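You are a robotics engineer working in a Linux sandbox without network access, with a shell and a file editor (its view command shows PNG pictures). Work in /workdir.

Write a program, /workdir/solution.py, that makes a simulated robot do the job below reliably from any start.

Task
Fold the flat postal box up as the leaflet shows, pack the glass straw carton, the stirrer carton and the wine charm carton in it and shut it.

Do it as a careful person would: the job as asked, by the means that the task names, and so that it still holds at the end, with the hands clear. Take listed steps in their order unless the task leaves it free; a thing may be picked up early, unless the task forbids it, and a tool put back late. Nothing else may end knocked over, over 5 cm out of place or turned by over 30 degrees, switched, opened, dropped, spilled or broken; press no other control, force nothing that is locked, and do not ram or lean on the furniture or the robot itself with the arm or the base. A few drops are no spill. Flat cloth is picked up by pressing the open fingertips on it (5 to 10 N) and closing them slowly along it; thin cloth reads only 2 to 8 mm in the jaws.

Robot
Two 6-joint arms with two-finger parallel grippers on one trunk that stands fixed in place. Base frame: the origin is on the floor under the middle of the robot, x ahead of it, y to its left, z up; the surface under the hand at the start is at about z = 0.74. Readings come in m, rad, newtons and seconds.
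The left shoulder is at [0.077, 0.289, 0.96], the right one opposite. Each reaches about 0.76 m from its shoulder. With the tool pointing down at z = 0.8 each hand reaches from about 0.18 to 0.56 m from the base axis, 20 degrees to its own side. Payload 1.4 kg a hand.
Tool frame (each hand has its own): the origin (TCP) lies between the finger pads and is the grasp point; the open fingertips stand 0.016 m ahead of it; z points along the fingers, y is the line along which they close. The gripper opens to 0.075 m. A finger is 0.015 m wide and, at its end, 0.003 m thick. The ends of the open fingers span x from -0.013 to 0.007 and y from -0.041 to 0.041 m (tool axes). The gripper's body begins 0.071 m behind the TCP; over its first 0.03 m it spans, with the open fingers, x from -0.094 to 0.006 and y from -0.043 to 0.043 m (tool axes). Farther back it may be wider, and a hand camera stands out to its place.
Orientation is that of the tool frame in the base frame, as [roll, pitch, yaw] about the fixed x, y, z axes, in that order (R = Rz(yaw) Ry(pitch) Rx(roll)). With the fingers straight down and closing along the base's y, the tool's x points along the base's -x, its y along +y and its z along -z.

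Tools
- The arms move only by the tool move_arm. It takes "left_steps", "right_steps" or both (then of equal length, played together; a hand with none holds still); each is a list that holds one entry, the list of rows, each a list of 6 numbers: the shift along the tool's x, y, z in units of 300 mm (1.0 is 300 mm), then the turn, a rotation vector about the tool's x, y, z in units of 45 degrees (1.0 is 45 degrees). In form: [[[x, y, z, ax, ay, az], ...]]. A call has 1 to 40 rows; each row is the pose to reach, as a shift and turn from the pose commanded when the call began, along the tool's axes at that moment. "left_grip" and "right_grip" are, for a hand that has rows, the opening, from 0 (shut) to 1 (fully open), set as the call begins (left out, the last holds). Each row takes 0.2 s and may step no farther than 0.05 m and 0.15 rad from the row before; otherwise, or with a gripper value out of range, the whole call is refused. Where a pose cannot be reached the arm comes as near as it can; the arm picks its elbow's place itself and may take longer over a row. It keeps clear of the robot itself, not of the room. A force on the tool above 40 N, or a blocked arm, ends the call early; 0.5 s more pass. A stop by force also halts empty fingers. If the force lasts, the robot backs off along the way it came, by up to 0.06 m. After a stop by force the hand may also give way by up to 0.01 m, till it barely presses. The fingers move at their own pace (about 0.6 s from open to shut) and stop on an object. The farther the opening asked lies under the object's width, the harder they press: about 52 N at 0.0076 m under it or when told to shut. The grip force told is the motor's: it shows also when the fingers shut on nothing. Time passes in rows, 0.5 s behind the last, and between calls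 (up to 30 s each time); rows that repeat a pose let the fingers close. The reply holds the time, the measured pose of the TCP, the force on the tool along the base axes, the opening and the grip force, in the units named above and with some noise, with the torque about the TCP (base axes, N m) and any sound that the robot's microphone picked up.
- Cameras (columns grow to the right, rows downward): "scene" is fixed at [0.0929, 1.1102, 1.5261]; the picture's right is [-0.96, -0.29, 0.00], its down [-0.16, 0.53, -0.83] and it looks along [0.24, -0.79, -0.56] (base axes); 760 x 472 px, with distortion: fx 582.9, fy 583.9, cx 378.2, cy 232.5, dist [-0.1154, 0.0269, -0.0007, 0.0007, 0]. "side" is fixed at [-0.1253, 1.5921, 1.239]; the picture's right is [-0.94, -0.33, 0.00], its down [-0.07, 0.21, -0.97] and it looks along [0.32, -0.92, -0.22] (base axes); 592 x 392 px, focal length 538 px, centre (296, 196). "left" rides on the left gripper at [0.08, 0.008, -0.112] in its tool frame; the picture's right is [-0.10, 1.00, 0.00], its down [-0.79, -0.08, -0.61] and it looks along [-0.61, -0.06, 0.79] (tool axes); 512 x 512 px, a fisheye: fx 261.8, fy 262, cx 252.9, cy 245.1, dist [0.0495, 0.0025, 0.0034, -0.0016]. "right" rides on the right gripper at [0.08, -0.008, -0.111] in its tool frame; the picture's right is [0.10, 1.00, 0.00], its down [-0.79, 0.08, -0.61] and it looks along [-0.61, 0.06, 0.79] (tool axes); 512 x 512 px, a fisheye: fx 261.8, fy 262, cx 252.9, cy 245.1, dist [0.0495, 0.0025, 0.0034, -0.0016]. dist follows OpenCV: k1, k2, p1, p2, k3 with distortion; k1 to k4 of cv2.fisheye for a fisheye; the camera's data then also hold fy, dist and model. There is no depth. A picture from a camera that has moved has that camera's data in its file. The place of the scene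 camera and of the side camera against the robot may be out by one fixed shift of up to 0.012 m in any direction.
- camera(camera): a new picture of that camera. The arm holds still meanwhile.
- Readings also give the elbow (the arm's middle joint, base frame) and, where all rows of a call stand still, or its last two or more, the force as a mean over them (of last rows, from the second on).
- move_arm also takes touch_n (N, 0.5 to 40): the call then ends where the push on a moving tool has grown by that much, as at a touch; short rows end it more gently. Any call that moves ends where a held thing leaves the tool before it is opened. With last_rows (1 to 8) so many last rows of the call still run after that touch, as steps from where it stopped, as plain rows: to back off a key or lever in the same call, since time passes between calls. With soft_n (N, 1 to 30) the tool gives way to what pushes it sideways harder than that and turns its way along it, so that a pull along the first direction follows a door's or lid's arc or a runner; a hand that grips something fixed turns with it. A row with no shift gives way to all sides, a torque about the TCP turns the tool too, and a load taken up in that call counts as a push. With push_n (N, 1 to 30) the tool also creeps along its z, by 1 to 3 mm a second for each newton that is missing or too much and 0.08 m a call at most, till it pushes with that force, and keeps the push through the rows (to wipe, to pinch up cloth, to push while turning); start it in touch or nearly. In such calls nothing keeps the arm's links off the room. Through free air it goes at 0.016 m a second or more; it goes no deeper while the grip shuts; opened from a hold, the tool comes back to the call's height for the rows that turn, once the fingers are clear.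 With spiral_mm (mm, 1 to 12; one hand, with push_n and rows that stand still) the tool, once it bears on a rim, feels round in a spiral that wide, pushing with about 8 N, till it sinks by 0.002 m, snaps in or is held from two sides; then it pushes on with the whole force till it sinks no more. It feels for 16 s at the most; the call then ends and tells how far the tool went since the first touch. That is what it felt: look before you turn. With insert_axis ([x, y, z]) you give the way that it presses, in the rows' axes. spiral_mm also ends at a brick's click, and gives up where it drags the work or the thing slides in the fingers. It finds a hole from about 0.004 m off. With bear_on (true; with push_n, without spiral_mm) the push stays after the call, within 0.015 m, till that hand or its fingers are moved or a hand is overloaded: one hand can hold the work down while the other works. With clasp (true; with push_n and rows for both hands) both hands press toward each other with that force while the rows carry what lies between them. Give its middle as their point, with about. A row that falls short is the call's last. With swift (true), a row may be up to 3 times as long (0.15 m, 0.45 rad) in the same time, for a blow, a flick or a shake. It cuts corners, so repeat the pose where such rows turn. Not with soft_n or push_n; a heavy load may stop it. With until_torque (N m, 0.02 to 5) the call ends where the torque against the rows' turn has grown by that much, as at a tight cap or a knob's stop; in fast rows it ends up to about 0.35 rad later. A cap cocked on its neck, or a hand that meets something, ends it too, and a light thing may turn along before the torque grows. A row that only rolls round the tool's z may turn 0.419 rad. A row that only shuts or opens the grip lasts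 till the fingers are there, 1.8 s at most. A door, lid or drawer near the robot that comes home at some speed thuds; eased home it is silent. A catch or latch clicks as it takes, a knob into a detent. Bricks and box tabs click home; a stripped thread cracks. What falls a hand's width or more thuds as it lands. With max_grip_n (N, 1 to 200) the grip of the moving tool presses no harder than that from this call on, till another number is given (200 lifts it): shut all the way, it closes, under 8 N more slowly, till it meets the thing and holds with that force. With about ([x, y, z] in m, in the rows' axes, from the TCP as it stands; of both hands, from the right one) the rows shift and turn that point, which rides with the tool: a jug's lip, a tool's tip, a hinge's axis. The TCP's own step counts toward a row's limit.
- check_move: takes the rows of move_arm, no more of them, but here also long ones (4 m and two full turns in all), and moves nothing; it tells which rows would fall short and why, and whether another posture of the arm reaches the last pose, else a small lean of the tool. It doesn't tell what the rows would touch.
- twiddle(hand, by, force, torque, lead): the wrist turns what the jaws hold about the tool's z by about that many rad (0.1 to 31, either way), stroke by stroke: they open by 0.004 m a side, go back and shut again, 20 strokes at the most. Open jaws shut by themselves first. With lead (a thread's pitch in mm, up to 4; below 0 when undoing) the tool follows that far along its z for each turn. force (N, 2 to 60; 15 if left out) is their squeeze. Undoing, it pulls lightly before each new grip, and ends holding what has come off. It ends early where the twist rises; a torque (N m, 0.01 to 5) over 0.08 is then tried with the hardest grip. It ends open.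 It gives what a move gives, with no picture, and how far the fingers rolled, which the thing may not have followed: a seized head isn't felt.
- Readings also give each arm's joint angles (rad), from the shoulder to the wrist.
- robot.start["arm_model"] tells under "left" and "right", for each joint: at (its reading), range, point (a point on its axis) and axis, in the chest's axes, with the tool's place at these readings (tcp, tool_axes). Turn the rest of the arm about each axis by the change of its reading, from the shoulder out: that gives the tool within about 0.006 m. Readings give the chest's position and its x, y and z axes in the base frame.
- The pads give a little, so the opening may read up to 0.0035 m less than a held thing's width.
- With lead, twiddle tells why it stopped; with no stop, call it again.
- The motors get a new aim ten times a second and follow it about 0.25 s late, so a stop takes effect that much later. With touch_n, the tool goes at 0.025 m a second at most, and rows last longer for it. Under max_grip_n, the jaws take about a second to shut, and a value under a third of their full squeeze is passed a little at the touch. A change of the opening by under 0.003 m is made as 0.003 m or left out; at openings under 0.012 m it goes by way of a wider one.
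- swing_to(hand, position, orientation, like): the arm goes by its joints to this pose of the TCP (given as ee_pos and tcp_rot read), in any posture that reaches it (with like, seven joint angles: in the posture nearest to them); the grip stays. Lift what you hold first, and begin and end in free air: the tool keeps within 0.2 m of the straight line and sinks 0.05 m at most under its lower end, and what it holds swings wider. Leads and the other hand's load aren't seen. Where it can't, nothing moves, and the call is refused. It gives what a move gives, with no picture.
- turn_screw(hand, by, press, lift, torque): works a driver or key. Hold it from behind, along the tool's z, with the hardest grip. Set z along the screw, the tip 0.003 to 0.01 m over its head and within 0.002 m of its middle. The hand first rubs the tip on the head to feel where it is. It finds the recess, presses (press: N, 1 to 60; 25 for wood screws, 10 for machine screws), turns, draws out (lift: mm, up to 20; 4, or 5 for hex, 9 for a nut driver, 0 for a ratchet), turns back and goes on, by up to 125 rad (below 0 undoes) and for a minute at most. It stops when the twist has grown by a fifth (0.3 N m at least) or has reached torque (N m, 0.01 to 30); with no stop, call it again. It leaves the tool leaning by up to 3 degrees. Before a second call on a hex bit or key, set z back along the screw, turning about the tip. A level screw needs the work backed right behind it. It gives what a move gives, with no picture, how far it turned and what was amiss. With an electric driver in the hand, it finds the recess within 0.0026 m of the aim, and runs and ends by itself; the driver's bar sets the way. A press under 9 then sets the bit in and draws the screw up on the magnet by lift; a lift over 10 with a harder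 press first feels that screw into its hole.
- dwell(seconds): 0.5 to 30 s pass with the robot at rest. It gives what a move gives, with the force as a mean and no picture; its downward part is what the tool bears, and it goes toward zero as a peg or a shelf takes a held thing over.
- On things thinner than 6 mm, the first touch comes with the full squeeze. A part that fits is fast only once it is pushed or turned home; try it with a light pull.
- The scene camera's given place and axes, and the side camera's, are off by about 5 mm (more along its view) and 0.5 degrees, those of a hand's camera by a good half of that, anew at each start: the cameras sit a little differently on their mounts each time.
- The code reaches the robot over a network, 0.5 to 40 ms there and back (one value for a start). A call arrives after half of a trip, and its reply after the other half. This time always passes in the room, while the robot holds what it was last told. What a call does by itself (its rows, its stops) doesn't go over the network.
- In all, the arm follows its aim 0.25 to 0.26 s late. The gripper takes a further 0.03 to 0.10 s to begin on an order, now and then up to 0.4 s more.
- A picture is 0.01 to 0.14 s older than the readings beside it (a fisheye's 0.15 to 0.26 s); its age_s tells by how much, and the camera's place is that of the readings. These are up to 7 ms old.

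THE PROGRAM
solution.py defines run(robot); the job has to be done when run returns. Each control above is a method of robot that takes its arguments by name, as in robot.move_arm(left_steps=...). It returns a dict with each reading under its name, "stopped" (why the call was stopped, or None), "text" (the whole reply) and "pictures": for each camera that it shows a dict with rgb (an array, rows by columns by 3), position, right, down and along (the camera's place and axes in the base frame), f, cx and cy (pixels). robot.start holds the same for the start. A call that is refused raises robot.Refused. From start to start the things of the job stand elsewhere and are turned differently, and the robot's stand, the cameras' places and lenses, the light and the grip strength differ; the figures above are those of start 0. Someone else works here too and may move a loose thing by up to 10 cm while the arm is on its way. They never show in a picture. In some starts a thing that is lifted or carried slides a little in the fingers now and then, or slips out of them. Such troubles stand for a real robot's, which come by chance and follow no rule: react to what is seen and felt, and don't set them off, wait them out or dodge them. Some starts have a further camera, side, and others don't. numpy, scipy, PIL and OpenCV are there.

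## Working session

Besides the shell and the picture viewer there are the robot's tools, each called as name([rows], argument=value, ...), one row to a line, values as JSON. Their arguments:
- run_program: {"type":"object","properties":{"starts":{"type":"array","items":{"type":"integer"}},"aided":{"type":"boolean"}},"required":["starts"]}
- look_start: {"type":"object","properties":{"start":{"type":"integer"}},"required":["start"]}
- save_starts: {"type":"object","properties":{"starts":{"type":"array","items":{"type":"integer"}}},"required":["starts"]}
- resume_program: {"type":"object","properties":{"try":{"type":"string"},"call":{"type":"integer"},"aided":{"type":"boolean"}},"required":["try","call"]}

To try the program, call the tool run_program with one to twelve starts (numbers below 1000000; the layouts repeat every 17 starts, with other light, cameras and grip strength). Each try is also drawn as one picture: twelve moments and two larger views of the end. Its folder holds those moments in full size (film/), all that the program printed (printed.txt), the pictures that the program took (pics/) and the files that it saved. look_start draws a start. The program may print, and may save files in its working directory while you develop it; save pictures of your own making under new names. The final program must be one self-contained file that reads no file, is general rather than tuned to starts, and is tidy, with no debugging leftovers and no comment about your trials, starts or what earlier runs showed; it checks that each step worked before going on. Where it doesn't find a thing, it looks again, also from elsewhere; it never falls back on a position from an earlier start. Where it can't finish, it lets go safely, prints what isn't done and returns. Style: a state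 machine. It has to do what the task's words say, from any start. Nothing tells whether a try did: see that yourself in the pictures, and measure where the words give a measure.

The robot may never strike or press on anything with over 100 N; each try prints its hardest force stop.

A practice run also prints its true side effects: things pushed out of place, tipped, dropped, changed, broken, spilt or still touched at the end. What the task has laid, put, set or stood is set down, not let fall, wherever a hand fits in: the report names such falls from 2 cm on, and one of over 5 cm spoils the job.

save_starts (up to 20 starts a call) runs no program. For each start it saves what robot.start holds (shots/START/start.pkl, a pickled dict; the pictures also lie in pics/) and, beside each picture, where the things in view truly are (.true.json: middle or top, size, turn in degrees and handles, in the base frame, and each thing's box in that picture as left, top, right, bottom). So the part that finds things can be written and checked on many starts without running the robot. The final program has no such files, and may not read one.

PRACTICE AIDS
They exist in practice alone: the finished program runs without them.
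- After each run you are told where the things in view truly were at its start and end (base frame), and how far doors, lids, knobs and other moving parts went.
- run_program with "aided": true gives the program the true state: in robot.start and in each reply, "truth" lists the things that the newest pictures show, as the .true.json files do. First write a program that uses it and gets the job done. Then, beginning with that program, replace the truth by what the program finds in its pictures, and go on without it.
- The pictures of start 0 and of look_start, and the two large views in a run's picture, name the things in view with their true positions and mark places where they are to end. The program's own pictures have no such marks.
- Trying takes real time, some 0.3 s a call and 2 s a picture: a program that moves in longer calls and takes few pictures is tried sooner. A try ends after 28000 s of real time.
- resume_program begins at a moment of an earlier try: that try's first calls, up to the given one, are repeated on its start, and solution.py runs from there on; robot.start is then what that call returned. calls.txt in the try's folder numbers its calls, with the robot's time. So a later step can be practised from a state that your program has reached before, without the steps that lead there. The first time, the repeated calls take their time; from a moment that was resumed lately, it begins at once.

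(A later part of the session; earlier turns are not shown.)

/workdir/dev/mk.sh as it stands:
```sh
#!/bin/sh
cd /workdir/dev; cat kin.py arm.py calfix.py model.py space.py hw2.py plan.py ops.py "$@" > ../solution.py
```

```bash
cd /workdir/src; cat mk.sh; cat a_geometry.py b_arm.py c_box.py
```

```text
#!/bin/sh
# mk.sh [extra dev files]
cd /workdir/src
python3 - "$@" <<'P'
import sys
parts='a_geometry b_arm c_box d1_camera d2_edges d3_tracker d_room d4_scene e_motion f_planner g_steps e2_eyes h_job'.split()
text='\n\n\n'.join(open(f).read().strip('\n') for f in [p+'.py' for p in parts]+sys.argv[1:])+'\n'
compile(text,'solution.py','exec'); open('../solution.py','w').write(text)
P
"""Fold a flat postal box, pack three cartons in it and shut it.

The parts, in their order: geometry, the arms, the model of the box, sight, motion,
the planner, the steps that it chooses among, and the state machine that does the job.
Lengths are in metres and forces in newtons; joints are in radians, other angles in degrees.
"""
import re
from collections import Counter, defaultdict, namedtuple
from contextlib import suppress
from copy import copy
from functools import cached_property, lru_cache, partial
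from itertools import product

import cv2
import numpy as np
from scipy import ndimage
from scipy.spatial.distance import cdist
from scipy.spatial.transform import Rotation
from scipy.stats import siegelslopes

# ======================================================================== geometry

X, Y, UP = np.eye(3)
NOTHING = np.zeros(3)
TABLE = 0.74


class Trouble(Exception):
    """A step cannot go on as it was planned."""


class Hopeless(Trouble):
    """A step has been tried as often as makes sense."""


def norm(vectors):
    return np.sqrt(np.square(vectors).sum(-1))


def dot(a, b):
    return (a * b).sum(-1)


def unit(vectors):
    return vectors / norm(vectors)[..., None]


def cross(a, b):
    a, b = np.asarray(a), np.asarray(b)
    return a[..., [1, 2, 0]] * b[..., [2, 0, 1]] - a[..., [2, 0, 1]] * b[..., [1, 2, 0]]


def rotation(vector):
    return cv2.Rodrigues(np.array(vector, float))[0]


def rotation_vector(axes):
    return cv2.Rodrigues(np.array(axes))[0].ravel()


def about(axis, degrees):
    return rotation(axis * np.radians(degrees))


def spin(axis, radians):
    """Rotations about the coordinate axis with that number, for an array of angles."""
    i, j = (axis + 1) % 3, (axis + 2) % 3
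    axes = np.zeros(np.shape(radians) + (3, 3))
    axes[..., axis, axis] = 1
    axes[..., i, i] = axes[..., j, j] = np.cos(radians)
    axes[..., j, i] = np.sin(radians)
    axes[..., i, j] = -axes[..., j, i]
    return axes


def pose(point, axes=np.eye(3)):
    matrix = np.zeros(np.shape(point)[:-1] + (4, 4))
    matrix[..., :3, :3], matrix[..., :3, 3], matrix[..., 3, 3] = axes, point, 1
    return matrix


def nudge(change):
    """The pose that is given as a shift and a rotation vector."""
    return pose(change[:3], rotation(change[3:]))


def inverse(matrix):
    return np.linalg.inv(matrix)


def apply(matrix, points):
    """Carry one point or a list of points by a pose, or by each of an array of poses."""
    points = np.asarray(points, float)
    origin = matrix[..., :3, 3] if points.ndim == 1 else matrix[..., None, :3, 3]
    return points @ matrix[..., :3, :3].swapaxes(-1, -2) + origin


def frame(z, x):
    z = unit(z)
    x = unit(x - z * (x @ z))
    return np.column_stack([x, cross(z, x), z])


def on_table(place):
    """The pose of what lies on the table at (x, y, heading)."""
    place = np.asarray(place, float)
    return pose(place * [1, 1, 0] + UP * TABLE, spin(2, np.radians(place[..., 2])))


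def azimuth(direction):
    return np.degrees(np.arctan2(direction[1], direction[0]))


def wrap(degrees):
    return (degrees + 180) % 360 - 180


def place_of(matrix):
    return np.array([matrix[0, 3], matrix[1, 3], azimuth(matrix[:3, 0])])


def effort(start, goals):
    """How far the outer parts of the box have to go between places."""
    return np.hypot(norm((goals - start)[..., :2]), np.radians(wrap((goals - start)[..., 2])) * 0.2)


# ======================================================================== the arms

SIDE = {'left': 1, 'right': -1}
OTHER = {'left': 'right', 'right': 'left'}
SHOULDER = {hand: np.array([0.06, 0.3 * side, 0.96]) for hand, side in SIDE.items()}
LIMITS = np.array([[-2.58, -1.535, 0.035, -1.535, 0.035, -2.059],
                   [3.01, 2.059, 3.054, 1.535, 3.106, 2.059]])
UPPER_ARM, FOREARM, WRIST = 0.264, np.array([0.245, 0, 0.06]), 0.074
FLANGE, TOOL = about(Y, 90), np.array([0.044, 0, 0.1663])
TIP = np.array([0, 0, 0.015])
WIDE = 0.075
DOWN = frame(-UP, -X)

STIFFNESS = np.array([80, 80, 80, 11, 10.5, 10])            # N m per rad that the command is ahead
DRAG = np.array([4.5, 12.5, 9, 8, 8.5, 6]) * 1e-3           # rad by which friction keeps a joint behind
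FLEX = np.array([1.5, 0.7, 0.7, 4.3, 2.8, 3]) * 1e-3        # rad per N m that the readings do not show
PLAY = np.array([3.3, 0.6, 0, 0.2, 1.1, 0.4]) * 1e-3        # rad of backlash
MASSES = np.array([1.3, 0.9, 0.45, 0.35, 0.65])

# An arm's faults: the zeros of its joints, then shift and turn of its shoulder and of its camera's mount.
USUAL_FAULTS = np.r_[np.zeros(8), -0.002, -0.002, -0.015, np.zeros(7)]
FAULT_SPREAD = np.r_[8, 14, 10, 33, 26, 30, 9, 3, 3, 4, 5, 2, 3, 2, 3, 5, 5, 5] * 1e-3

Links = namedtuple('Links', 'shoulder elbow wrist centre wrist_axes tool')


def limit_margin(joints):
    return np.minimum(joints - LIMITS[0], LIMITS[1] - joints).min(-1)


def solve_arm(hand, tool):
    """The joints for tool poses, and how far these are from a limit (below 0: out of reach)."""
    side, axes = SIDE[hand], tool[..., :3, :3]
    centre = tool[..., :3, 3] - axes @ TOOL - SHOULDER[hand]
    swing = np.arctan2(centre[..., 1], centre[..., 0])
    local = spin(2, -swing) @ axes @ FLANGE.T
    pitch = (np.arctan2(-local[..., 2, 0], local[..., 0, 0]) + np.pi / 2) % (2 * np.pi) - np.pi / 2
    yaw = np.arcsin(np.clip(local[..., 1, 0], -1, 1))
    roll = np.arctan2(-local[..., 1, 2], local[..., 1, 1])
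    out = norm(centre[..., :2]) - 0.02 - WRIST * np.cos(pitch)
    up = centre[..., 2] + WRIST * np.sin(pitch)
    span, forearm = np.hypot(out, up), norm(FOREARM)
    bend = np.arccos(np.clip((span ** 2 - UPPER_ARM ** 2 - forearm ** 2) / (2 * UPPER_ARM * forearm), -1, 1))
    lift = np.arctan2(out, up) - np.arctan2(forearm * np.sin(bend), UPPER_ARM + forearm * np.cos(bend))
    elbow = bend + np.arctan2(FOREARM[2], FOREARM[0])
    joints = np.stack([-side * swing, lift, elbow, pitch - lift - elbow + np.pi / 2,
                       np.pi / 2 + side * yaw, -side * roll], -1)
    return joints, np.minimum(limit_margin(joints), (UPPER_ARM + forearm - 0.009 - span) * 10)


def links_at(hand, joints):
    side = SIDE[hand]
    swing, lift, elbow, pitch, yaw, roll = np.moveaxis(joints, -1, 0)
    base = spin(2, -side * swing)
    forearm = base @ spin(1, lift + elbow - np.pi / 2)
    wrist_axes = forearm @ spin(1, pitch)
    axes = wrist_axes @ spin(2, side * (yaw - np.pi / 2)) @ spin(0, -side * roll) @ FLANGE
    shoulder = SHOULDER[hand] + base[..., 0] * 0.02
    elbow = shoulder + (base @ spin(1, lift))[..., 2] * UPPER_ARM
    wrist = elbow + forearm @ FOREARM
    centre = wrist + wrist_axes[..., 0] * WRIST
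    return Links(shoulder, elbow, wrist, centre, wrist_axes, pose(centre + axes @ TOOL, axes))


def joint_lines(hand, links):
    """The axes of the six joints, and a point on each."""
    side, level = SIDE[hand], links.wrist_axes[..., 1]
    axes = -side * UP, level, level, level, side * links.wrist_axes[..., 2], -side * links.tool[..., :3, 2]
    points = SHOULDER[hand], links.shoulder, links.elbow, links.wrist, links.centre, links.centre
    return np.stack(np.broadcast_arrays(*axes), -2), np.stack(np.broadcast_arrays(*points), -2)


def jacobian(hand, joints):
    """One row for each joint: the shift and the turn that it gives the tool."""
    links = links_at(hand, joints)
    axes, points = joint_lines(hand, links)
    return np.concatenate([cross(axes, links.tool[..., None, :3, 3] - points), axes], -1)


def weight_torques(hand, joints):
    links = links_at(hand, joints)
    axes, points = joint_lines(hand, links)
    middles = np.vstack([(points[1:4] + points[2:5]) / 2, links.centre + links.tool[:3, 2] * 0.02,
                         apply(links.tool, [-0.038, 0, -0.09])])
    levers = np.array([MASSES[j:] @ (middles[j:] - points[j + 1]) for j in range(5)])
    return np.r_[0, (cross(levers, -9.81 * UP) * axes[1:]).sum(1)]


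def shoulder_fault(hand, faults):
    turn = rotation(faults[9:12])
    return pose(SHOULDER[hand] + faults[6:9] - turn @ SHOULDER[hand], turn)


def true_tool(hand, faults, joints):
    return shoulder_fault(hand, faults) @ links_at(hand, joints + faults[:6]).tool


def _gripper_balls():
    """Rows of x, y, z, radius, and the side to which the ball goes as the jaws open."""
    balls = []
    for z, thickness, belly, count in ((0.013, 0.003, -0.005, 2), (0, 0.005, -0.016, 2), (-0.018, 0.009, -0.031, 3),
                                       (-0.038, 0.016, -0.048, 4), (-0.056, 0.024, -0.05, 3)):
        radius = thickness / 2
        balls += [(x, side * radius, z, radius, side)
                  for x in np.linspace(belly + radius, 0.007 - radius, count) for side in (1, -1)]
    balls += [(x, y, -0.085, 0.019, 0) for x in (-0.078, -0.044, -0.01) for y in (-0.028, 0, 0.028)]
    balls += [(-0.044, 0, -0.12, 0.033, 0), (-0.044, 0, -0.16, 0.036, 0), (0.01, 0, -0.122, 0.012, 0),
              (0.04, 0, -0.122, 0.012, 0), (0.085, 0, -0.118, 0.024, 0)]
    return np.array(balls)


# For keeping clear, an arm is a set of balls: first the fingers, then the rest of the gripper, then the links.
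GRIPPER = _gripper_balls()
FINGERS = np.count_nonzero(GRIPPER[:, 4])
RADII = np.r_[GRIPPER[:, 3], 0.035, 0.036, 0.04, [0.036] * 5, [0.045] * 3]
BULK = np.r_[0:FINGERS:3, FINGERS:len(RADII)]


def gripper_balls(tool, opening):
    return apply(tool, GRIPPER[:, :3] + np.multiply.outer(opening / 2, GRIPPER[:, 4:] * Y))


def arm_balls(hand, joints, opening):
    shoulder, elbow, wrist, centre, wrist_axes, tool = links_at(hand, joints)
    knee = elbow + 0.03 * unit(elbow - (shoulder + wrist) / 2)
    balls = [centre + wrist_axes[..., 2] * 0.05, (wrist + centre) / 2 + wrist_axes[..., 2] * 0.03, wrist]
    balls += [wrist + (knee - wrist) * share for share in np.linspace(0.15, 0.95, 5)]
    balls += [elbow + (shoulder - elbow) * share for share in (0, 0.18, 0.36)]
    return np.concatenate([gripper_balls(tool, opening), np.stack(balls, -2)], -2)


def apart(arms, others):
    """The gap between each arm of `arms` (..., balls, 3) and the nearest of all the `others`."""
    balls, others = arms[..., BULK, :], others[..., BULK, :].reshape(-1, 3)
    gaps = cdist(balls.reshape(-1, 3), others) - np.resize(RADII[BULK], len(others))
    return (gaps.min(1).reshape(balls.shape[:-1]) - RADII[BULK]).min(-1)


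class Way:
    """The tool's point `at` stands at `point`, with the tool's `axes`, and pushes with `force` and `torque`."""

    def __init__(self, point, axes, force=NOTHING, at=TIP, torque=NOTHING):
        self.point, self.axes, self.force, self.at, self.torque = np.array(point, float), axes, force, at, torque

    @property
    def tool(self):
        return pose(self.point - self.axes @ self.at, self.axes)

    @property
    def wrench(self):
        return np.concatenate([self.force, cross(self.axes @ self.at, self.force) + self.torque])

    def within(self, matrix):
        axes = matrix[:3, :3]
        return Way(apply(matrix, self.point), axes @ self.axes, axes @ self.force, self.at, axes @ self.torque)

    def shifted(self, shift=NOTHING):
        """This way, shifted and without its push."""
        return Way(self.point + shift, self.axes, at=self.at)

    def pushing(self, force):
        return Way(self.point, self.axes, force, self.at)

    def adjusted(self, shift, force=NOTHING):
        return Way(self.point + shift, self.axes, self.force + force, self.at, self.torque)

    def withdrawn(self, distance):
        return self.shifted(-self.axes[:, 2] * distance)

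    def toward(self, goal, share):
        point = apply(self.tool, goal.at)
        torque = self.torque + cross(self.point - point, self.force)
        axes = rotation(rotation_vector(goal.axes @ self.axes.T) * share) @ self.axes
        return Way(point + (goal.point - point) * share, axes, self.force + (goal.force - self.force) * share,
                   goal.at, torque + (goal.torque - torque) * share)

    def steps_to(self, goal, step, turn):
        """Ways up to the goal, of which none is far from the last or pushes much harder."""
        ramp = 1 if norm(self.force) < 1.5 and norm(goal.force) < 4.5 else 2.5
        count = max(1, norm(goal.point - apply(self.tool, goal.at)) / step, norm(goal.force - self.force) / ramp,
                    norm(goal.tool[:3, 3] - self.tool[:3, 3]) / 0.03,
                    norm(rotation_vector(goal.axes @ self.axes.T)) / turn)
        count = int(np.ceil(count - 1e-6))
        return [self.toward(goal, (k + 1) / count) for k in range(count)]


def way_of(tool):
    return Way(apply(tool, TIP), tool[:3, :3])


class Arm:
    """Where an arm truly is, and what has to be commanded to bring it somewhere."""

    def __init__(self, hand, reply):
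        self.hand, self.faults = hand, USUAL_FAULTS.copy()
        self.sense, self.grip = np.zeros(6), WIDE
        self.read(reply)
        self.forget_aim()

    def read(self, reply):
        axes = Rotation.from_euler('xyz', reply[self.hand + '_tcp_rot']).as_matrix()
        self.reading = pose(reply[self.hand + '_ee_pos'], axes)
        self.joints = solve_arm(self.hand, self.reading)[0]
        self.opening = reply[self.hand + '_opening']

    def forget_aim(self):
        """Take the readings for the command, as the robot does after a stop."""
        self.command, self.aimed, self.torques, self.adrift = self.reading, self.joints, np.zeros(6), True
        self.way = way_of(self.tool)

    @property
    def bent_joints(self):
        return self.joints + FLEX * (weight_torques(self.hand, self.joints) - self.torques) - PLAY * self.sense

    @property
    def tool(self):
        return true_tool(self.hand, self.faults, self.bent_joints)

    @property
    def point(self):
        """Where the point of the tool that is being steered has got to."""
        return apply(self.tool, self.way.at)

    @property
    def balls(self):
        """The arm as it stands and as it is commanded: the robot keeps the other arm clear of both."""
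        return arm_balls(self.hand, solve_arm(self.hand, np.array([self.way.tool, self.command]))[0], self.opening)

    @property
    def true_balls(self):
        balls = arm_balls(self.hand, self.bent_joints + self.faults[:6], self.opening)
        return apply(shoulder_fault(self.hand, self.faults), balls)

    def camera_correction(self, faults):
        """What carries the hand camera's pose, as it is given, to the true one."""
        return true_tool(self.hand, faults, self.bent_joints) @ nudge(faults[12:]) @ inverse(self.reading)

    def aim(self, way, sense=None):
        """The pose to command for a way; it makes up for the arm's faults, friction and give."""
        joints = solve_arm(self.hand, inverse(shoulder_fault(self.hand, self.faults)) @ way.tool)[0] - self.faults[:6]
        self.torques = jacobian(self.hand, joints) @ way.wrench
        joints = joints - FLEX * (weight_torques(self.hand, joints) - self.torques)
        self.sense = np.clip(self.sense + ((joints - self.aimed) / 0.002 if sense is None else sense), -1, 1)
        self.aimed, self.way = joints, way
        return links_at(self.hand, joints + (DRAG + PLAY) * self.sense + self.torques / STIFFNESS).tool


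# ======================================================================== the box
# The box's frame lies under the middle of its floor: x points to the lid, y to the left side, z up.
# A panel is given as it lies in the flat blank; its angle counts from there, toward the inside.
# The floor's own angle tips the whole box over its front crease.

CARD = 0.003
Panel = namedtuple('Panel', 'parent crease axis outline')
Hinge = namedtuple('Hinge', 'point outward normal axis')


def _panels():
    def mirrored(points):
        return [(x, -y) for x, y in points][::-1]

    def whole(half):
        return half + mirrored(half)

    side = [(-0.0732, 0.1015), (0.0732, 0.1015), (0.0732, 0.1548), (-0.0732, 0.1548)]
    back_ear = [(0.0732, 0.1035), (0.132, 0.1035), (0.132, 0.1425), (0.112, 0.1535), (0.0732, 0.1535)]
    front_ear = [(-x, y) for x, y in back_ear][::-1]
    wing = [(0.134, 0.097), (0.266, 0.097), (0.249, 0.142), (0.187, 0.142), (0.171, 0.135), (0.156, 0.125),
            (0.143, 0.112)]
    inner = [(-0.1363, 0.0985), (-0.188, 0.0975), (-0.188, 0.074), (-0.191, 0.072), (-0.191, 0.042), (-0.188, 0.04)]
    table = {
        'floor': (None, (-0.0766, 0), -Y, whole([(0.0766, 0.1015), (-0.0766, 0.1015)])),
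        'side_l': ('floor', (0, 0.1015), X, side),
        'side_r': ('floor', (0, -0.1015), -X, mirrored(side)),
        'ear_lf': ('side_l', (-0.0732, 0), Y, front_ear),
        'ear_rf': ('side_r', (-0.0732, 0), Y, mirrored(front_ear)),
        'ear_lb': ('side_l', (0.0732, 0), -Y, back_ear),
        'ear_rb': ('side_r', (0.0732, 0), -Y, mirrored(back_ear)),
        'front': ('floor', (-0.0766, 0), Y, whole([(-0.0766, 0.1025), (-0.1296, 0.1025)])),
        'top': ('front', (-0.1296, 0), Y, whole([(-0.1296, 0.0985), (-0.1363, 0.0985)])),
        'inner': ('top', (-0.1363, 0), Y, whole(inner)),
        'back': ('floor', (0.0766, 0), -Y, whole([(0.1297, 0.1015), (0.0766, 0.1015)])),
        'lid': ('back', (0.1297, 0), -Y, whole([(0.273, 0.097), (0.1297, 0.097)])),
        'wing_l': ('lid', (0, 0.097), X, wing),
        'wing_r': ('lid', (0, -0.097), -X, mirrored(wing)),
        'flap': ('lid', (0.273, 0), -Y, whole([(0.318, 0.079), (0.273, 0.091)])),
    }
    return {name: Panel(parent, np.array([*crease, CARD / 2]), axis, np.array(outline))
            for name, (parent, crease, axis, outline) in table.items()}


PANELS = _panels()
NUMBER = {name: number for number, name in enumerate(PANELS)}
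HINGES = list(PANELS)[1:]
SIDES, WINGS = ('side_l', 'side_r'), ('wing_l', 'wing_r')
EARS = ('ear_lf', 'ear_rf', 'ear_lb', 'ear_rb')
FRONT_WALL = ('front', 'top', 'inner')
PANEL_LOW = np.array([[*panel.outline.min(0), 0] for panel in PANELS.values()])
PANEL_HIGH = np.array([[*panel.outline.max(0), CARD] for panel in PANELS.values()])


def panel_poses(angles):
    """For each panel, the pose that carries it from the flat blank to its place in the box's frame."""
    return _panel_poses(tuple(angles.get(name, 0) for name in PANELS))


@lru_cache(4000)
def _panel_poses(angles):
    poses = []
    for panel, angle in zip(PANELS.values(), angles):
        turn, parent = about(panel.axis, angle), poses[NUMBER[panel.parent]] if panel.parent else np.eye(4)
        poses.append(parent @ pose(panel.crease - turn @ panel.crease, turn))
    return np.array(poses)


def panel_pose(name, angles):
    return panel_poses(angles)[NUMBER[name]]


def hinge(name, angles):
    """A point of a panel's crease, the way from there to its free edge, its inner normal and its axis."""
    matrix, panel = panel_pose(name, angles), PANELS[name]
    axis, normal = matrix[:3, :3] @ panel.axis, matrix[:3, 2]
    return Hinge(apply(matrix, panel.crease), cross(normal, axis), normal, axis)


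def with_children(name):
    return [name] + [member for child in HINGES if PANELS[child].parent == name for member in with_children(child)]


def panel_gaps(points, poses):
    """How far points (..., n, 3) are from each of the panels at poses (..., panels, 4, 4): (..., panels, n)."""
    local = (points[..., None, :, :] - poses[..., None, :3, 3]) @ poses[..., :3, :3]
    beyond = np.maximum(PANEL_LOW[:, None] - local, local - PANEL_HIGH[:, None])
    return norm(np.maximum(beyond, 0)) + np.minimum(beyond.max(-1), 0)


def outline_points(angles):
    """Points round all the panels, in the box's frame."""
    points = []
    for panel, matrix in zip(PANELS.values(), panel_poses(angles)):
        for a, b in zip(panel.outline, np.roll(panel.outline, -1, 0)):
            line = np.linspace(a, b, int(norm(b - a) / 0.04) + 1, endpoint=False)
            points.append(apply(matrix, np.c_[line, np.zeros(len(line))]))
    points = np.vstack(points)
    return points[np.unique(np.round(points / 0.012), axis=0, return_index=True)[1]]
```

```bash
cd /workdir/src; cat d1_camera.py d2_edges.py
```

```text
# ======================================================================== pictures

LENS = np.array([0.08, 0, -0.112])
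CARD_TINT, GREY_TINT = np.array([[0.22, 0.4], [0.05, 0.15]])
SCALES = (1, 2, 4)


def sample(image, pixels):
    """The image's values at pixels (..., 2); 0 outside it."""
    flat = pixels.reshape(-1, 2).astype(np.float32)
    values = cv2.remap(image, np.resize(flat, (len(flat) // 500 + 1, 500, 2)), None, cv2.INTER_LINEAR)
    return values.reshape(-1, *image.shape[2:])[:len(flat)].reshape(pixels.shape[:-1] + image.shape[2:])


def blur(image, sigma):
    return cv2.GaussianBlur(image.astype(np.float32), (0, 0), sigma)


def shrunk(mask, pixels):
    return cv2.erode(np.uint8(mask), cv2.getStructuringElement(cv2.MORPH_ELLIPSE, (2 * pixels + 1,) * 2)) > 0


def grown(mask, pixels):
    return ~shrunk(~mask, pixels)


def patches(mask, least_area):
    """The connected parts of a mask, the largest first."""
    _, labels, sizes, _ = cv2.connectedComponentsWithStats(np.uint8(mask))
    areas = sizes[1:, cv2.CC_STAT_AREA]
    return [labels == number + 1 for number in np.argsort(-areas)[:np.count_nonzero(areas >= least_area)]]


def joined(masks, like):
    return np.any([np.zeros_like(like), *masks], 0)


class View:
    """A picture, the pose of its camera, and what its pixels show.

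    `shade` is the logarithm of brightness. `tint` holds the logarithms of red over green and of green over blue,
    freed of the picture's `cast`; `usual_cast` is that of the camera's first view of the whole table.
    """

    def __init__(self, name, picture, arms, usual_cast=None):
        self.name, self.arm = name, copy(arms.get(name))
        self.given = pose(picture['position'], frame(np.array(picture['along']), np.array(picture['right'])))
        self.pose = self.arm.camera_correction(self.arm.faults) @ self.given if self.arm else self.given
        self.focus = np.array([picture['f'], picture.get('fy', picture['f'])])
        self.centre = np.array([picture['cx'], picture['cy']])
        k = picture.get('dist', np.zeros(5))
        if picture.get('model') == 'fisheye':
            self.angles = np.linspace(0, 1.6, 200)
            self.radii = self.angles * np.polyval([*k[::-1], 1], self.angles ** 2)
        else:
            self.angles = np.linspace(0, 0.9, 200)
            self.radii = np.tan(self.angles) * np.polyval([k[4], k[1], k[0], 1], np.tan(self.angles) ** 2)
        self.rgb = picture['rgb'].astype(np.float32) + 4
        self.open = ~self.covered(arms.values()) & grown(blur(self.rgb.max(2), 2) > 22, 1)
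        self.shade, self.tint = np.log(self.rgb.mean(2)), -np.diff(np.log(blur(self.rgb, 0.8)))
        self.cast = self.cast_on_table(usual_cast)
        self.tint -= np.float32(self.cast)

    def cast_on_table(self, usual):
        """How the tint of card and wood differs from their own. Where little of them shows, the usual cast holds."""
        spots = self.project(np.mgrid[0.25:0.6:30j, -0.05:0.45:30j, TABLE:TABLE:1j].reshape(3, -1).T)
        casts = sample(self.tint, spots)[self.shows(self.open, spots)] - CARD_TINT
        if usual is None:
            return np.median(casts, 0) if len(casts) else np.zeros(2)
        casts = casts[(casts - usual).sum(1) > -0.25]
        return np.median(casts, 0) if len(casts) > 60 else usual

    def moved_to(self, camera_pose):
        """The same picture, as if it had been taken from there."""
        view = copy(self)
        view.pose, view.slopes = camera_pose, self.slopes
        return view

    @property
    def eye(self):
        return self.pose[:3, 3]

    def project(self, points):
        local = (points - self.eye) @ self.pose[:3, :3]
        aside = norm(local[..., :2]) + 1e-9
        radius = np.interp(np.arctan2(aside, local[..., 2]), self.angles, self.radii)
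        return local[..., :2] * (radius / aside)[..., None] * self.focus + self.centre

    def rays(self, pixels):
        aside = (pixels - self.centre) / self.focus
        radius = norm(aside)[..., None] + 1e-9
        angle = np.interp(radius, self.radii, self.angles)
        return np.concatenate([aside / radius * np.sin(angle), np.cos(angle)], -1) @ self.pose[:3, :3].T

    def on_level(self, pixels, height):
        rays = self.rays(pixels)
        return self.eye + rays * (height - self.eye[2]) / np.minimum(rays[..., 2:], -0.01)

    @staticmethod
    def shows(mask, pixels):
        return sample(np.uint8(mask), pixels) > 0

    def covered(self, arms):
        """The pixels that the arms hide."""
        height, width = self.rgb.shape[:2]
        balls = np.vstack([arm.true_balls for arm in arms]) - self.eye
        radii = np.tile(RADII + np.interp(RADII, [0.002, 0.012, 0.019], [0, 0.006, 0]), len(arms))
        radii += 0.002 + 0.025 * norm(balls)
        far = norm(balls) > radii + 0.005
        rays = self.rays(np.stack(np.meshgrid(np.arange(1.5, width, 4), np.arange(1.5, height, 4)), -1))
        inside = (rays @ unit(balls[far]).T - np.sqrt(1 - (radii / norm(balls))[far] ** 2)).max(-1)
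        return cv2.resize(inside, (width, height)) > 0

    @cached_property
    def brown(self):
        """The pixels that show card or wood."""
        red, yellow = np.moveaxis(blur(self.tint, 1), -1, 0)
        return self.open & (red + yellow > 0.33) & (red > 0.04) & (yellow > 0.15) & (yellow < red + 0.32)

    def colours(self, sigma):
        """The hue and the strength of the pixels' colours."""
        colour = blur(self.tint, sigma) - GREY_TINT
        return azimuth(np.moveaxis(colour, -1, 0)), norm(colour)

    @cached_property
    def table(self):
        """The pixels that surely show the table or card, and not the floor, which is yellower."""
        hue, _ = self.colours(3)
        mask = shrunk(self.brown & (blur(self.tint.sum(2), 1.5) > 0.47) & (hue < 61), 1)
        pixels = np.stack(np.meshgrid(*map(np.arange, mask.shape[::-1])), -1)
        return joined(patches(mask, 4000), mask) & (self.rays(pixels)[..., 2] < -0.3)

    @cached_property
    def slopes(self):
        """Slopes of shade, redness and depth of colour; curvatures of shade at three scales; and where they hold."""
        valid = shrunk(grown(self.brown, 2), 3) & self.open
        planes = np.dstack([self.shade, self.tint[..., 0], self.tint.sum(2)])
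        filled = blur(planes * valid[..., None], 4) / (blur(valid, 4)[..., None] + 1e-6)
        shade, red, depth = np.moveaxis(np.where(valid[..., None], planes, filled), -1, 0)

        def derivative(plane, sigma, dx, dy):
            return cv2.Sobel(blur(plane, sigma), -1, dx, dy, ksize=1 if dx * dy == 0 else 3) * (
                sigma ** (dx + dy) / (4 if dx * dy else 1 if dx + dy == 2 else 2))

        first = [derivative(plane, sigma, *order) for plane, sigma in ((shade, 1), (red, 1.8), (depth, 1.3))
                 for order in ((1, 0), (0, 1))]
        second = [derivative(shade, sigma, *order) for sigma in SCALES for order in ((2, 0), (1, 1), (0, 2))]
        return cv2.merge(first + second + [np.float32(shrunk(valid, 2))])

    @cached_property
    def cardness(self):
        """From -1 on wood to 1 on card, which is less red than the wood near it, or of a deeper colour in shade."""
        def local(plane, mask, sigma):
            return ndimage.uniform_filter(plane * mask, sigma) / (ndimage.uniform_filter(np.float32(mask), sigma) + 1e-4)

        brown = self.brown & (self.colours(3)[0] < 62)
        red, depth = local(self.tint[..., 0], brown, 7), local(self.tint.sum(2), brown, 5)
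        paler = local(red - 0.3 * depth, brown & (depth < 0.8), 220) - (red - 0.3 * depth)
        values = np.clip(np.maximum(paler / 0.015, (depth - 0.8) / 0.1), -1, 1)
        return np.float32(np.where(brown, values, -0.5 * self.open))


# ======================================================================== the box's edges in a picture

CUT, FOLD, SLOT = range(3)
Pieces = namedtuple('Pieces', 'panel parent sort middle half')


def _pieces():
    """Short straight pieces of the blank's cut edges, creases and slots; each runs clockwise round its panel."""
    def on_crease(name, ends):
        return np.abs((ends - PANELS[name].crease) @ cross(UP, PANELS[name].axis)).max() < 0.0002

    lines = [('floor', SLOT, np.array([[-0.0699, 0.057 * side - 0.013, 0], [-0.0699, 0.057 * side + 0.013, 0]]))
             for side in (1, -1)]
    for name, panel in PANELS.items():
        corners = np.c_[panel.outline, np.zeros(len(panel.outline))]
        if cv2.contourArea(np.float32(panel.outline), True) > 0:
            corners = corners[::-1]
        for ends in np.stack([corners, np.roll(corners, -1, 0)], 1):
            if not any(on_crease(child, ends) for child in HINGES if PANELS[child].parent == name):
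                lines.append((name, FOLD if panel.parent and on_crease(name, ends) else CUT, ends))
    rows = []
    for name, sort, (a, b) in lines:
        count = int(norm(b - a) / 0.015 + 0.6)
        rows += [(NUMBER[name], NUMBER[PANELS[name].parent or name], sort,
                  a + (b - a) * (k + 0.5) / count + UP * CARD / 2, (b - a) / count / 2) for k in range(count)]
    return Pieces(*map(np.array, zip(*rows)))


def _blank():
    """For each millimetre of the flat blank, the number of its panel."""
    numbers = np.full((700, 700), -1, np.int16)
    for number, panel in enumerate(PANELS.values()):
        cv2.fillPoly(numbers, [np.int32((panel.outline[:, ::-1] * 1000 + 350) * 8)], number, shift=3)
    return numbers


PIECES, BLANK = _pieces(), _blank()


def cast(eye, rays, poses):
    """How far rays (states, n, 3) go till they meet a panel (states, panels, 4, 4), and which one that is."""
    axes = poses[..., :3, :3]
    eyes, rays = (eye - poses[..., None, :3, 3]) @ axes, rays[:, None] @ axes
    reach = (CARD / 2 - eyes[..., 2]) / (rays[..., 2] + 1e-12)
    cells = np.clip((eyes[..., :2] + rays[..., :2] * reach[..., None]) * 1000 + 350.5, 0, len(BLANK) - 1).astype(int)
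    reach[(BLANK[cells[..., 0], cells[..., 1]] != np.arange(len(PANELS))[:, None]) | (reach < 0)] = np.inf
    return reach.min(1), reach.argmin(1)


DAYLIGHT = np.array([0.77, 0.19, 1])
RIM_BAND, SLIT, CREASE, CONTRAST, PLAIN = range(5)

# For each look of an edge, how much the cues speak for it (as log odds). The columns: the change of shade as it is
# expected, and either way; the changes of redness and of depth of colour; darkness; ripple; and a constant.
EVIDENCE = np.array([[0.0, 0.0, 1.13, 0.0, 0.8, 1.09, -1.84],
                     [0.0, 0.0, 0.0, 0.0, 1.6, 0.0, -1.01],
                     [0.0, 0.0, 0.0, 0.0, 1.2, 0.0, -0.87],
                     [1.67, 0.0, 0.0, 0.29, 0.0, 0.0, -2.09],
                     [0.0, 1.63, 0.79, 0.0, 0.0, -0.64, -1.45]])


def shade_of(normals):
    return np.log(0.37 + 0.63 * np.maximum(normals @ DAYLIGHT, 0))


def tolerant(odds, sigma=0):
    """Log odds that allow for a piece being hidden by something unforeseen, or lying some pixels aside."""
    ratios = np.exp(np.minimum(odds, 3.5))
    return np.log(0.15 + 0.85 * (ndimage.gaussian_filter1d(ratios, sigma) if sigma else ratios))


class Edges:
    """The pieces that a view would show of the box in some states (states, panels, 4, 4), and how they would look."""

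    def __init__(self, view, poses, chosen=slice(None)):
        panel, parent, sort, middle, half = (column[chosen] for column in PIECES)
        own = poses[:, panel]
        middle, half = apply(own, middle[:, None])[..., 0, :], (own[..., :3, :3] @ half[..., None])[..., 0]
        normal, other = own[..., :3, 2], poses[:, parent][..., :3, 2]
        outward, back, distance = unit(cross(normal, half)), unit(view.eye - middle), norm(view.eye - middle)
        across = unit(cross(back, half))
        across *= np.sign(dot(across, outward))[..., None]

        def beside(offset):
            """The normal of the face that is seen there, its distance from the piece's panel, and if it is wood."""
            rays = unit(middle + across * offset - view.eye)
            reach, met = cast(view.eye, rays, poses)
            normals, wood = np.take_along_axis(poses[..., :3, 2], met[..., None], 1), reach > 9
            normals = np.where(wood[..., None], UP, normals * -np.sign(dot(normals, rays))[..., None])
            return normals, np.abs(dot(view.eye + rays * np.minimum(reach, 9)[..., None] - middle, normal)), wood

        (near, near_gap, near_wood), (far, far_gap, far_wood) = beside(-0.0028), beside(0.0028)
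        flush = (dot(near, far) > 0.985) & (np.maximum(near_gap, far_gap) < 0.002)
        contrast, wood = shade_of(far) - shade_of(near), far_wood * 1 - near_wood
        band = (sort == CUT) & (dot(outward, back) > 0.1) & ~flush
        face_on = band & (dot(outward, back) > 0.5)
        look = np.select([face_on, np.abs(contrast) > 0.3, (sort == FOLD) & (wood == 0), flush, band],
                         [RIM_BAND, CONTRAST, CREASE, SLIT, RIM_BAND], PLAIN)
        width = np.select([look == CREASE, band, sort == SLOT], [0.005, CARD * dot(outward, back), 0.004], 0.0015)

        # The line that shows lies on one of the card's faces; a cut face is dark, and joins the darker side.
        hollow = np.where(np.minimum(dot(normal, back), dot(other, back)) > 0, 1, -1)
        corner = (normal + other) * (hollow / np.maximum(1 + dot(normal, other), 0.8))[..., None]
        face = np.sign(dot(normal, back)) * np.where(band, -np.sign(contrast) * (look == CONTRAST), 1)
        point = middle + np.where((sort == FOLD)[:, None], corner, normal * face[..., None]) * CARD / 2

        seen = (cast(view.eye, unit(point - view.eye), poses)[0] > norm(point - view.eye) - 0.002)
        seen &= flush | (sort != SLOT)
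        self.view, (self.state, number) = view, np.nonzero(seen)
        self.piece, self.point, self.look = np.arange(len(PIECES.panel))[chosen][number], point[seen], look[seen]
        self.contrast, self.wood = np.clip(contrast[seen] / 0.4, -1, 1), wood[seen]
        self.pixel = view.project(self.point)
        self.along = view.project(self.point + half[seen]) - self.pixel
        sideways = view.project(self.point + across[seen] * 0.001) - self.pixel
        self.normal = unit(self.along[:, ::-1] * [1, -1] + 1e-9)
        self.normal *= np.sign(dot(self.normal, sideways))[:, None]
        self.weight = np.minimum(norm(self.along) / 4.5, 1) * (sample(view.slopes, self.pixel)[:, -1] > 0.99)
        self.sigma = (width * view.focus[0] / distance)[seen] * 0.45

    def cues(self, offsets):
        """The cues (pieces, offsets, cues) with the pieces shifted sideways by some pixels, and where they hold."""
        pixels = self.pixel[:, None] + self.normal[:, None] * offsets[:, None]
        values = sample(self.view.slopes, pixels + np.multiply.outer([-0.8, -0.4, 0, 0.4, 0.8], self.along[:, None]))
        x, y = np.float32(self.normal.T[..., None])
        ripple = np.abs(values[..., 0] * y - values[..., 1] * x).mean(0)
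        values = values.mean(0)
        shade, red, depth = (values[..., k] * x + values[..., k + 1] * y for k in (0, 2, 4))
        shares = [np.interp(self.sigma, SCALES, row)[:, None] for row in np.eye(3)]
        dark = sum(share * (values[..., k] * x * x + 2 * values[..., k + 1] * x * y + values[..., k + 2] * y * y)
                   for k, share in zip((6, 9, 12), shares))
        contrast, wood = self.contrast[:, None], self.wood[:, None] * (1 - np.abs(self.contrast[:, None]))
        dark /= np.where(self.look == CREASE, 0.008, 0.03)[:, None]
        cues = [np.arcsinh(shade / 0.03) * contrast, np.arcsinh(np.abs(shade) / 0.015), np.arcsinh(red / 0.006) * wood,
                np.arcsinh(depth / 0.025) * -contrast, np.arcsinh(dark), np.arcsinh(ripple / 0.015), 1 + 0 * shade]
        return np.stack(cues, -1), values[..., 15] > 0.99

    def odds(self, offsets):
        """The log odds (pieces, offsets) that a piece lies so many pixels aside; 0 where the picture does not tell."""
        cues, valid = self.cues(offsets)
        return (cues @ EVIDENCE[self.look][..., None])[..., 0] * valid

    def score(self):
        """The log odds that each piece lies where it is expected, give or take a pixel."""
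        return tolerant(self.odds(np.array([-1, 0, 1])).max(1) - 0.3) * self.weight

    def levers(self):
        """How many pixels each piece moves sideways for a twist (shift, turn about the base's origin)."""
        slopes = dot(self.view.project(self.point + np.eye(3)[:, None] * 1e-4) - self.pixel, self.normal).T / 1e-4
        return np.hstack([slopes, cross(self.point, slopes)])
```

```bash
cd /workdir/src; cat d3_tracker.py d_room.py
```

```text
# ======================================================================== tracking the box
# One state holds the box's place, its angles, the faults of both arms, and a picture's own error of pose.

PLACE, ANGLES, WOBBLE = slice(0, 3), slice(3, 17), slice(53, 59)
FAULTS = {'left': slice(17, 35), 'right': slice(35, 53)}
ANGLE = {name: 3 + number for number, name in enumerate(HINGES)}
CARRIES = np.array([[name in with_children(parent) for parent in ['floor'] * 3 + HINGES] for name in PANELS])
RANGES = {'top': (-4, 190, 2), 'back': (-2, 96, 1), 'lid': (-12, 100, 1), 'flap': (-4, 112, 2),
          **dict.fromkeys(EARS, (-60, 135, 2))}
HAND_WOBBLE, FIXED_WOBBLE = np.repeat([0.0005, 0.002], 3), np.repeat([0.009, 0.009], 3)
DRIFT = np.r_[[0.4] * 3, [1] * 3, [0.4] * 3, np.zeros(9)] * 1e-3
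ROUGHLY = (0.022, 0.022, 6)
FAIR_QUALITY = 0.3

Match = namedtuple('Match', 'view pose belief support amount')


class Belief(namedtuple('Belief', 'state covariance')):
    def loosened(self, index, spread):
        extra = np.zeros(len(self.state))
        extra[index] = np.square(spread)
        return Belief(self.state, self.covariance + np.diag(extra))

    def reset(self, index, value, spread):
        state, covariance = self.state.copy(), self.covariance.copy()
        state[index], covariance[index], covariance[:, index] = value, 0, 0
        return Belief(state, covariance).loosened(index, spread)


def angles_in(state):
    return dict(zip(HINGES, state[ANGLES]))


def poses_in(state):
    return on_table(state[PLACE]) @ panel_poses(angles_in(state))


def camera_pose(view, state):
    correction = view.arm.camera_correction(state[FAULTS[view.name]]) if view.arm else np.eye(4)
    return correction @ view.given @ nudge(state[WOBBLE])


def bent(name, angle):
    """The angles for a hinge. The narrow top of the front wall cannot be seen apart from the inner wall."""
    top = min(0.7 * angle, 82)
    return {'top': top, 'inner': angle - top} if name == 'top' else {name: angle}


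def peaks(offsets, odds, window):
    """For each piece, the offset and height of its best peak within about that window."""
    rows = np.arange(len(odds))
    best = (odds - 0.5 * (offsets / window) ** 2)[:, 1:-1].argmax(1) + 1
    for _ in range(3):
        best = np.clip(best + np.argmax([odds[rows, best + k] - 1e-6 * k * k for k in (-1, 0, 1)], 0) - 1,
                       1, len(offsets) - 2)
    before, top, after = (odds[rows, best + k] for k in (-1, 0, 1))
    return offsets[best] + np.clip((before - after) / np.minimum(before - 2 * top + after, -1e-6) / 2, -1, 1), top


def support(*matches):
    return sum(match.support for match in matches)


def quality(*matches):
    """The mean log odds of the pieces that were in view, drawn toward 0 where these are few."""
    return support(*matches) / (sum(match.amount for match in matches) + 20)


class Tracker:
    """Fits the model of the box to the edges in pictures, and learns the arms' faults as it does so.

    `doubts` holds the expected angles of the hinges that have to be seen anew, `before` their last known ones,
    `fixed` the hinges that cannot turn any more, and `views` what has been seen since the box was last handled.
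    """

    def __init__(self, arms):
        self.arms, self.lost = arms, False
        self.doubts, self.before, self.fixed, self.views = {}, {}, set(), []
        spread = np.r_[np.ones(3), np.full(14, 0.15), FAULT_SPREAD, FAULT_SPREAD, np.ones(6)]
        self.belief = Belief(np.r_[np.zeros(17), USUAL_FAULTS, USUAL_FAULTS, np.zeros(6)], np.diag(spread ** 2))
        self.usual_quality = defaultdict(lambda: 2 * FAIR_QUALITY)
        self.random = np.random.default_rng(0)

    # ---- what the hands have done

    def put(self, place):
        self.belief, self.views = self.belief.reset(PLACE, place, [0.006, 0.006, 2]), []

    def assume(self, angles, spread=3):
        for name, angle in angles.items():
            self.belief = self.belief.reset(ANGLE[name], angle, spread)

    def fix(self, angles):
        self.assume(angles, 0.4)
        self.fixed.update(angles)

    def expect(self, angles):
        """The box has been handled, and these hinges should have come to rest at about these angles."""
        known = angles_in(self.belief.state)
        raised = [ANGLE[name] for name in HINGES if abs(known[name]) > 3 and name not in self.fixed]
        self.belief, self.views = self.belief.loosened(PLACE, [0.004, 0.004, 1]).loosened(raised, 1.5), []
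        self.before = {**known, **{name: self.before[name] for name in self.doubts}}
        for name, angle in angles.items():
            if name not in self.fixed:
                self.doubts[name] = angle
                self.assume(bent(name, angle))

    # ---- one view

    def twists(self, view, state):
        """For each part of the state, how it moves the panels that it carries, or the world before the camera."""
        twists = np.zeros((len(state), 6))
        twists[0, :3], twists[1, :3] = X, Y
        for index, (panel, matrix) in enumerate(zip(PANELS.values(), poses_in(state)), 2):
            point, axis = (panel.crease, panel.axis) if panel.parent else (NOTHING, UP)
            turn = np.radians(matrix[:3, :3] @ axis)
            twists[index] = np.r_[cross(apply(matrix, point), turn), turn]
        back = inverse(camera_pose(view, state))
        for index in np.r_[FAULTS.get(view.name, WOBBLE), WOBBLE]:
            change = camera_pose(view, state + np.eye(len(state))[index] * 1e-6) @ back
            twists[index] = -1e6 * change[[0, 1, 2, 2, 0, 1], [3, 3, 3, 1, 2, 0]]
        return twists

    def edges(self, view, state, twists):
        """The edges of all panels whose angle is not in doubt, and how they move with the state."""
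        unsure = CARRIES[:, [ANGLE[name] for name in self.doubts]].any(1)
        edges = Edges(view.moved_to(camera_pose(view, state)), poses_in(state)[None], ~unsure[PIECES.panel])
        slopes = edges.levers() @ twists.T
        slopes[:, :ANGLES.stop] *= CARRIES[PIECES.panel[edges.piece]]
        return edges, slopes

    def climb(self, edges, slopes, reach):
        """Among steps of about 1 along each column of `slopes`, the one that brings the pieces on the most edges."""
        odds, rows = edges.odds(np.arange(-reach, reach + 1)), np.arange(len(slopes))
        mean, root = np.zeros(slopes.shape[1]), np.eye(slopes.shape[1])
        for _ in range(5):
            steps = mean + self.random.standard_normal((500, len(mean))) @ root.T
            blurred = tolerant(odds, max(0.25 * np.median(norm(slopes @ root)), 0.8))
            columns = np.clip(np.rint(steps @ slopes.T).astype(int) + reach, 0, 2 * reach)
            best = steps[np.argsort(0.5 * dot(steps, steps) - 0.5 * blurred[rows, columns] @ edges.weight)[:40]]
            mean, root = best[:12].mean(0), np.linalg.cholesky(0.8 * np.cov(best.T) + 0.08 * root @ root.T)
        return mean

    def match(self, view, belief):
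        """The belief that comes of fitting a view, beside what was believed before."""
        state, covariance = belief.reset(WOBBLE, 0, HAND_WOBBLE if view.arm else FIXED_WOBBLE)
        root, twists, step = np.linalg.cholesky(covariance), self.twists(view, state), np.zeros(len(state))
        for share in (1, 0.35, 0.12):
            edges, slopes = self.edges(view, state + root @ step, twists)
            slopes = (slopes @ root * share) * (edges.weight > 0)[:, None]
            spread = np.percentile(np.r_[norm(slopes), 0], 90)
            if spread < 1.5:
                break
            main = np.linalg.eigh(slopes.T @ slopes)[1][:, -8:]
            step += main @ self.climb(edges, slopes @ main, int(min(3 * spread, 55)) + 2) * share
        offsets = np.arange(-6., 7)
        for window in (2.5, 1.5, 1.2):
            edges, slopes = self.edges(view, state + root @ step, twists)
            slopes, (found, heights) = slopes @ root, peaks(offsets, edges.odds(offsets), window)
            wanted = found + slopes @ step
            for _ in range(4):
                weights = edges.weight * np.clip(heights / 2, 0, 1) / (1 + ((wanted - slopes @ step) / window) ** 2) ** 2
                information = np.eye(len(root)) + slopes.T @ (slopes * weights[:, None])
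                step = np.linalg.solve(information, slopes.T @ (weights * wanted))
        belief = Belief(state + root @ step, root @ np.linalg.solve(information, root.T))
        edges, _ = self.edges(view, belief.state, twists)
        return Match(view, edges.view.pose, belief, edges.score().sum(), edges.weight.sum())

    def accept(self, match):
        self.belief, match.view.pose = match.belief, match.pose
        self.views.append(match.view)
        self.usual_quality[match.view.name] += 0.2 * (quality(match) - self.usual_quality[match.view.name])
        for hand, arm in self.arms.items():
            arm.faults = self.belief.state[FAULTS[hand]]

    def follow(self, view):
        """Take in a hand's view; returns whether it shows the box about where it was thought to be."""
        belief = self.belief.loosened(FAULTS[view.name], DRIFT)
        match, shifted = self.match(view, belief), self.match(view, belief.loosened(PLACE, ROUGHLY))
        if shifted.support > 1.15 * match.support + 10:
            match, self.views = shifted, []
        if quality(match) < max(FAIR_QUALITY, 0.45 * self.usual_quality[view.name]):
            return False
        self.accept(match)
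        return True

    # ---- several views

    def places_of_card(self, views, count):
        """The places at which the box would cover the most of what has the colour of card."""
        cells = np.argwhere(BLANK[::30, ::30] >= 0) * 30
        flat = np.c_[cells / 1000 - 0.35, np.zeros(len(cells))]
        card = apply(panel_poses(angles_in(self.belief.state))[BLANK[tuple(cells.T)]], flat[:, None])[:, 0]
        wood = np.mgrid[-0.3:0.4:0.025, -0.25:0.25:0.025, :1].reshape(3, -1).T
        wood = wood[np.abs(cdist(wood[:, :2], card[:, :2]).min(1) - 0.04) < 0.012]
        weights = np.r_[np.full(len(card), 1 / len(card)), np.full(len(wood), -1 / len(wood))]
        places = np.mgrid[0.24:0.66:0.02, -0.2:0.5:0.02, -180:180:10].reshape(3, -1).T
        ratings = np.zeros(len(places))
        for view, some in product(views, np.array_split(np.arange(len(places)), 40)):
            pixels = view.project(apply(on_table(places[some]), np.vstack([card, wood])))
            ratings[some] += sample(view.cardness, pixels) @ weights
        for _ in range(count):
            place = places[ratings.argmax()]
            ratings[effort(place, places) < 0.042] = -np.inf
            yield place

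    def chain(self, views, belief):
        """Matches of all the views, each of which builds on the better ones."""
        if not views:
            return []
        match = max((self.match(view, belief) for view in views), key=quality)
        others = [view for view in views if view is not match.view]
        return [match] + self.chain(others, match.belief if quality(match) > FAIR_QUALITY else belief)

    def adopt(self, matches):
        """Accept those of a chain that are good, if they are good enough to tell that this is the box."""
        if quality(matches[0]) < 2 * FAIR_QUALITY and quality(*matches) < FAIR_QUALITY:
            return False
        self.views, self.lost = [], False
        for match in matches:
            if quality(match) > FAIR_QUALITY:
                self.accept(match)
            else:
                match.view.pose = camera_pose(match.view, self.belief.reset(WOBBLE, 0, 0).state)
        return True

    def search(self, views):
        """Look for the box all over the table; returns whether it was found."""
        beliefs = [self.belief.reset(PLACE, self.belief.state[PLACE], [0.005, 0.005, 1])]
        beliefs += [self.belief.reset(PLACE, place, ROUGHLY) for place in self.places_of_card(views, 14)]
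        if self.doubts:
            unturned = self.belief.reset([ANGLE[name] for name in self.doubts], [self.before[name] for name in self.doubts], 3)
            beliefs += [unturned.reset(PLACE, belief.state[PLACE], ROUGHLY) for belief in beliefs[:6]]
        return self.adopt(max((self.chain(views, belief) for belief in beliefs), key=lambda chain: support(*chain)))

    def calibrate(self, views):
        """Work out the arms' faults anew, from views all round the box; returns whether they fit."""
        belief = self.belief.reset(PLACE, self.belief.state[PLACE], ROUGHLY)
        for index in FAULTS.values():
            belief = belief.reset(index, USUAL_FAULTS, FAULT_SPREAD)
        return self.adopt(self.chain(views, belief))

    def scan(self, name):
        """The likeliest angle of a hinge that is in doubt, and the chance that it lies within a few degrees."""
        carried, state = CARRIES[:, ANGLE[name]], self.belief.state
        loose = CARRIES[:, [ANGLE[other] for other in self.doubts if other != name and carried[NUMBER[other]]]].any(1)
        loose = loose[np.where(PIECES.sort == FOLD, PIECES.parent, PIECES.panel)]
        tried = np.arange(*RANGES.get(name, (-4, 135, 2)))
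        poses = on_table(state[PLACE]) @ [panel_poses({**angles_in(state), **bent(name, angle)}) for angle in tried]
        odds = np.log(0.01 + np.exp(-0.5 * ((tried - self.doubts[name]) / 5) ** 2))
        moving = carried[PIECES.panel] & ~((PIECES.panel == NUMBER[name]) & (PIECES.sort == FOLD))
        for view in self.views:
            edges = Edges(view, poses, moving)
            scores = 0.6 * edges.score()
            own, others = (np.bincount(edges.state, scores * (loose[edges.piece] == kind), len(tried))
                           for kind in (False, True))
            odds += np.logaddexp(own + np.logaddexp(others, 0), -3)
        chances = np.exp(odds - odds.max())
        near = np.abs(tried - tried[odds.argmax()]) < 5
        return np.average(tried[near], weights=chances[near]), chances[near].sum() / chances.sum()

    def resolve(self, least_chance):
        """Settle the doubts of which the views make sure enough, from the floor outward."""
        for name in HINGES:
            if name in self.doubts and PANELS[name].parent not in self.doubts:
                angle, chance = self.scan(name)
                if chance >= least_chance:
                    self.assume(bent(name, angle), 2)
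                    del self.doubts[name]


# ======================================================================== what stands round the box

CELL, CORNER = 0.01, np.array([-0.1, -0.8, TABLE])
CELLS = CORNER + (np.moveaxis(np.indices((110, 170, 32)), 0, -1) + 0.5) * CELL
COLUMNS, LEVELS = CELLS[:, :, 0], CELLS[0, 0, :, 2] - TABLE
BODY = (CELLS[..., 0] < 0.18) & (np.abs(CELLS[..., 1]) < 0.53) & (np.abs(CELLS[..., 2] - 0.862) < 0.055)
BODY |= np.minimum(*(norm(CELLS - shoulder) for shoulder in SHOULDER.values())) < 0.065
TALLEST = np.where(COLUMNS[..., 0] > 0.58, 0.25, 0.05)      # only the leaflet, at the back, stands upright


class Room:
    """How far each place over the table is from the robot's body and from the things on the table."""

    def __init__(self, heights, edge):
        """`heights` tells how high each column is filled; the table's near edge is x = edge[0] * y + edge[1]."""
        self.heights, self.edge = heights, edge
        self.distances = (ndimage.distance_transform_edt((LEVELS > heights[..., None]) & ~BODY) - 0.5) * CELL

    @classmethod
    def carved(cls, views):
        """The room that is left when all is cut away through which some view shows the table or the flat blank."""
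        levels, heights = np.r_[0, LEVELS[2::2]], np.full(COLUMNS.shape[:2], np.inf)
        points = np.float32(COLUMNS[:, :, None] * [1, 1, 0] + np.multiply.outer(TABLE + levels, UP))
        for view in views:
            free = view.shows(view.table, view.project(points))
            heights = np.minimum(heights, np.where(free, levels, np.inf).min(-1))
        bare, (x, y, _) = heights == 0, np.moveaxis(COLUMNS, -1, 0)
        rows = np.flatnonzero(bare.any(0) & (np.abs(y[0] - 0.1) < 0.5))
        if len(rows) < 20:
            raise Trouble('too little of the table is to be seen')
        edge = siegelslopes(x[bare.argmax(0)[rows], 0] - CELL, y[0, rows])[:2]
        heights = np.minimum(heights, TALLEST) * (x > np.polyval(edge, y))
        return cls(ndimage.grey_opening(heights, 4), edge)

    def with_tray(self, middle):
        """The pictures do not show how low the tray is, but the cartons that lie on it do."""
        on_tray = norm(COLUMNS[..., :2] - middle[:2]) < 0.17
        return Room(np.where(on_tray, np.minimum(self.heights, 0.027), self.heights), self.edge)

    def with_cartons(self, cartons):
        heights = self.heights
        for carton in cartons:
            under = (np.abs(apply(inverse(carton.pose), COLUMNS)) < carton.size / 2 + 0.005)[..., :2].all(-1)
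            heights = np.maximum(heights, under * (carton.size[2] + 0.007))
        return Room(heights, self.edge)

    def gaps(self, points):
        index = np.clip(((points - CORNER) / CELL).astype(int), 0, np.array(self.distances.shape) - 1)
        overhead = np.maximum(points[..., 2] - TABLE - LEVELS[-1], 0)
        return self.distances[index[..., 0], index[..., 1], index[..., 2]] + overhead

    def behind_edge(self, points):
        return points[..., 0] - np.polyval(self.edge, points[..., 1])
```

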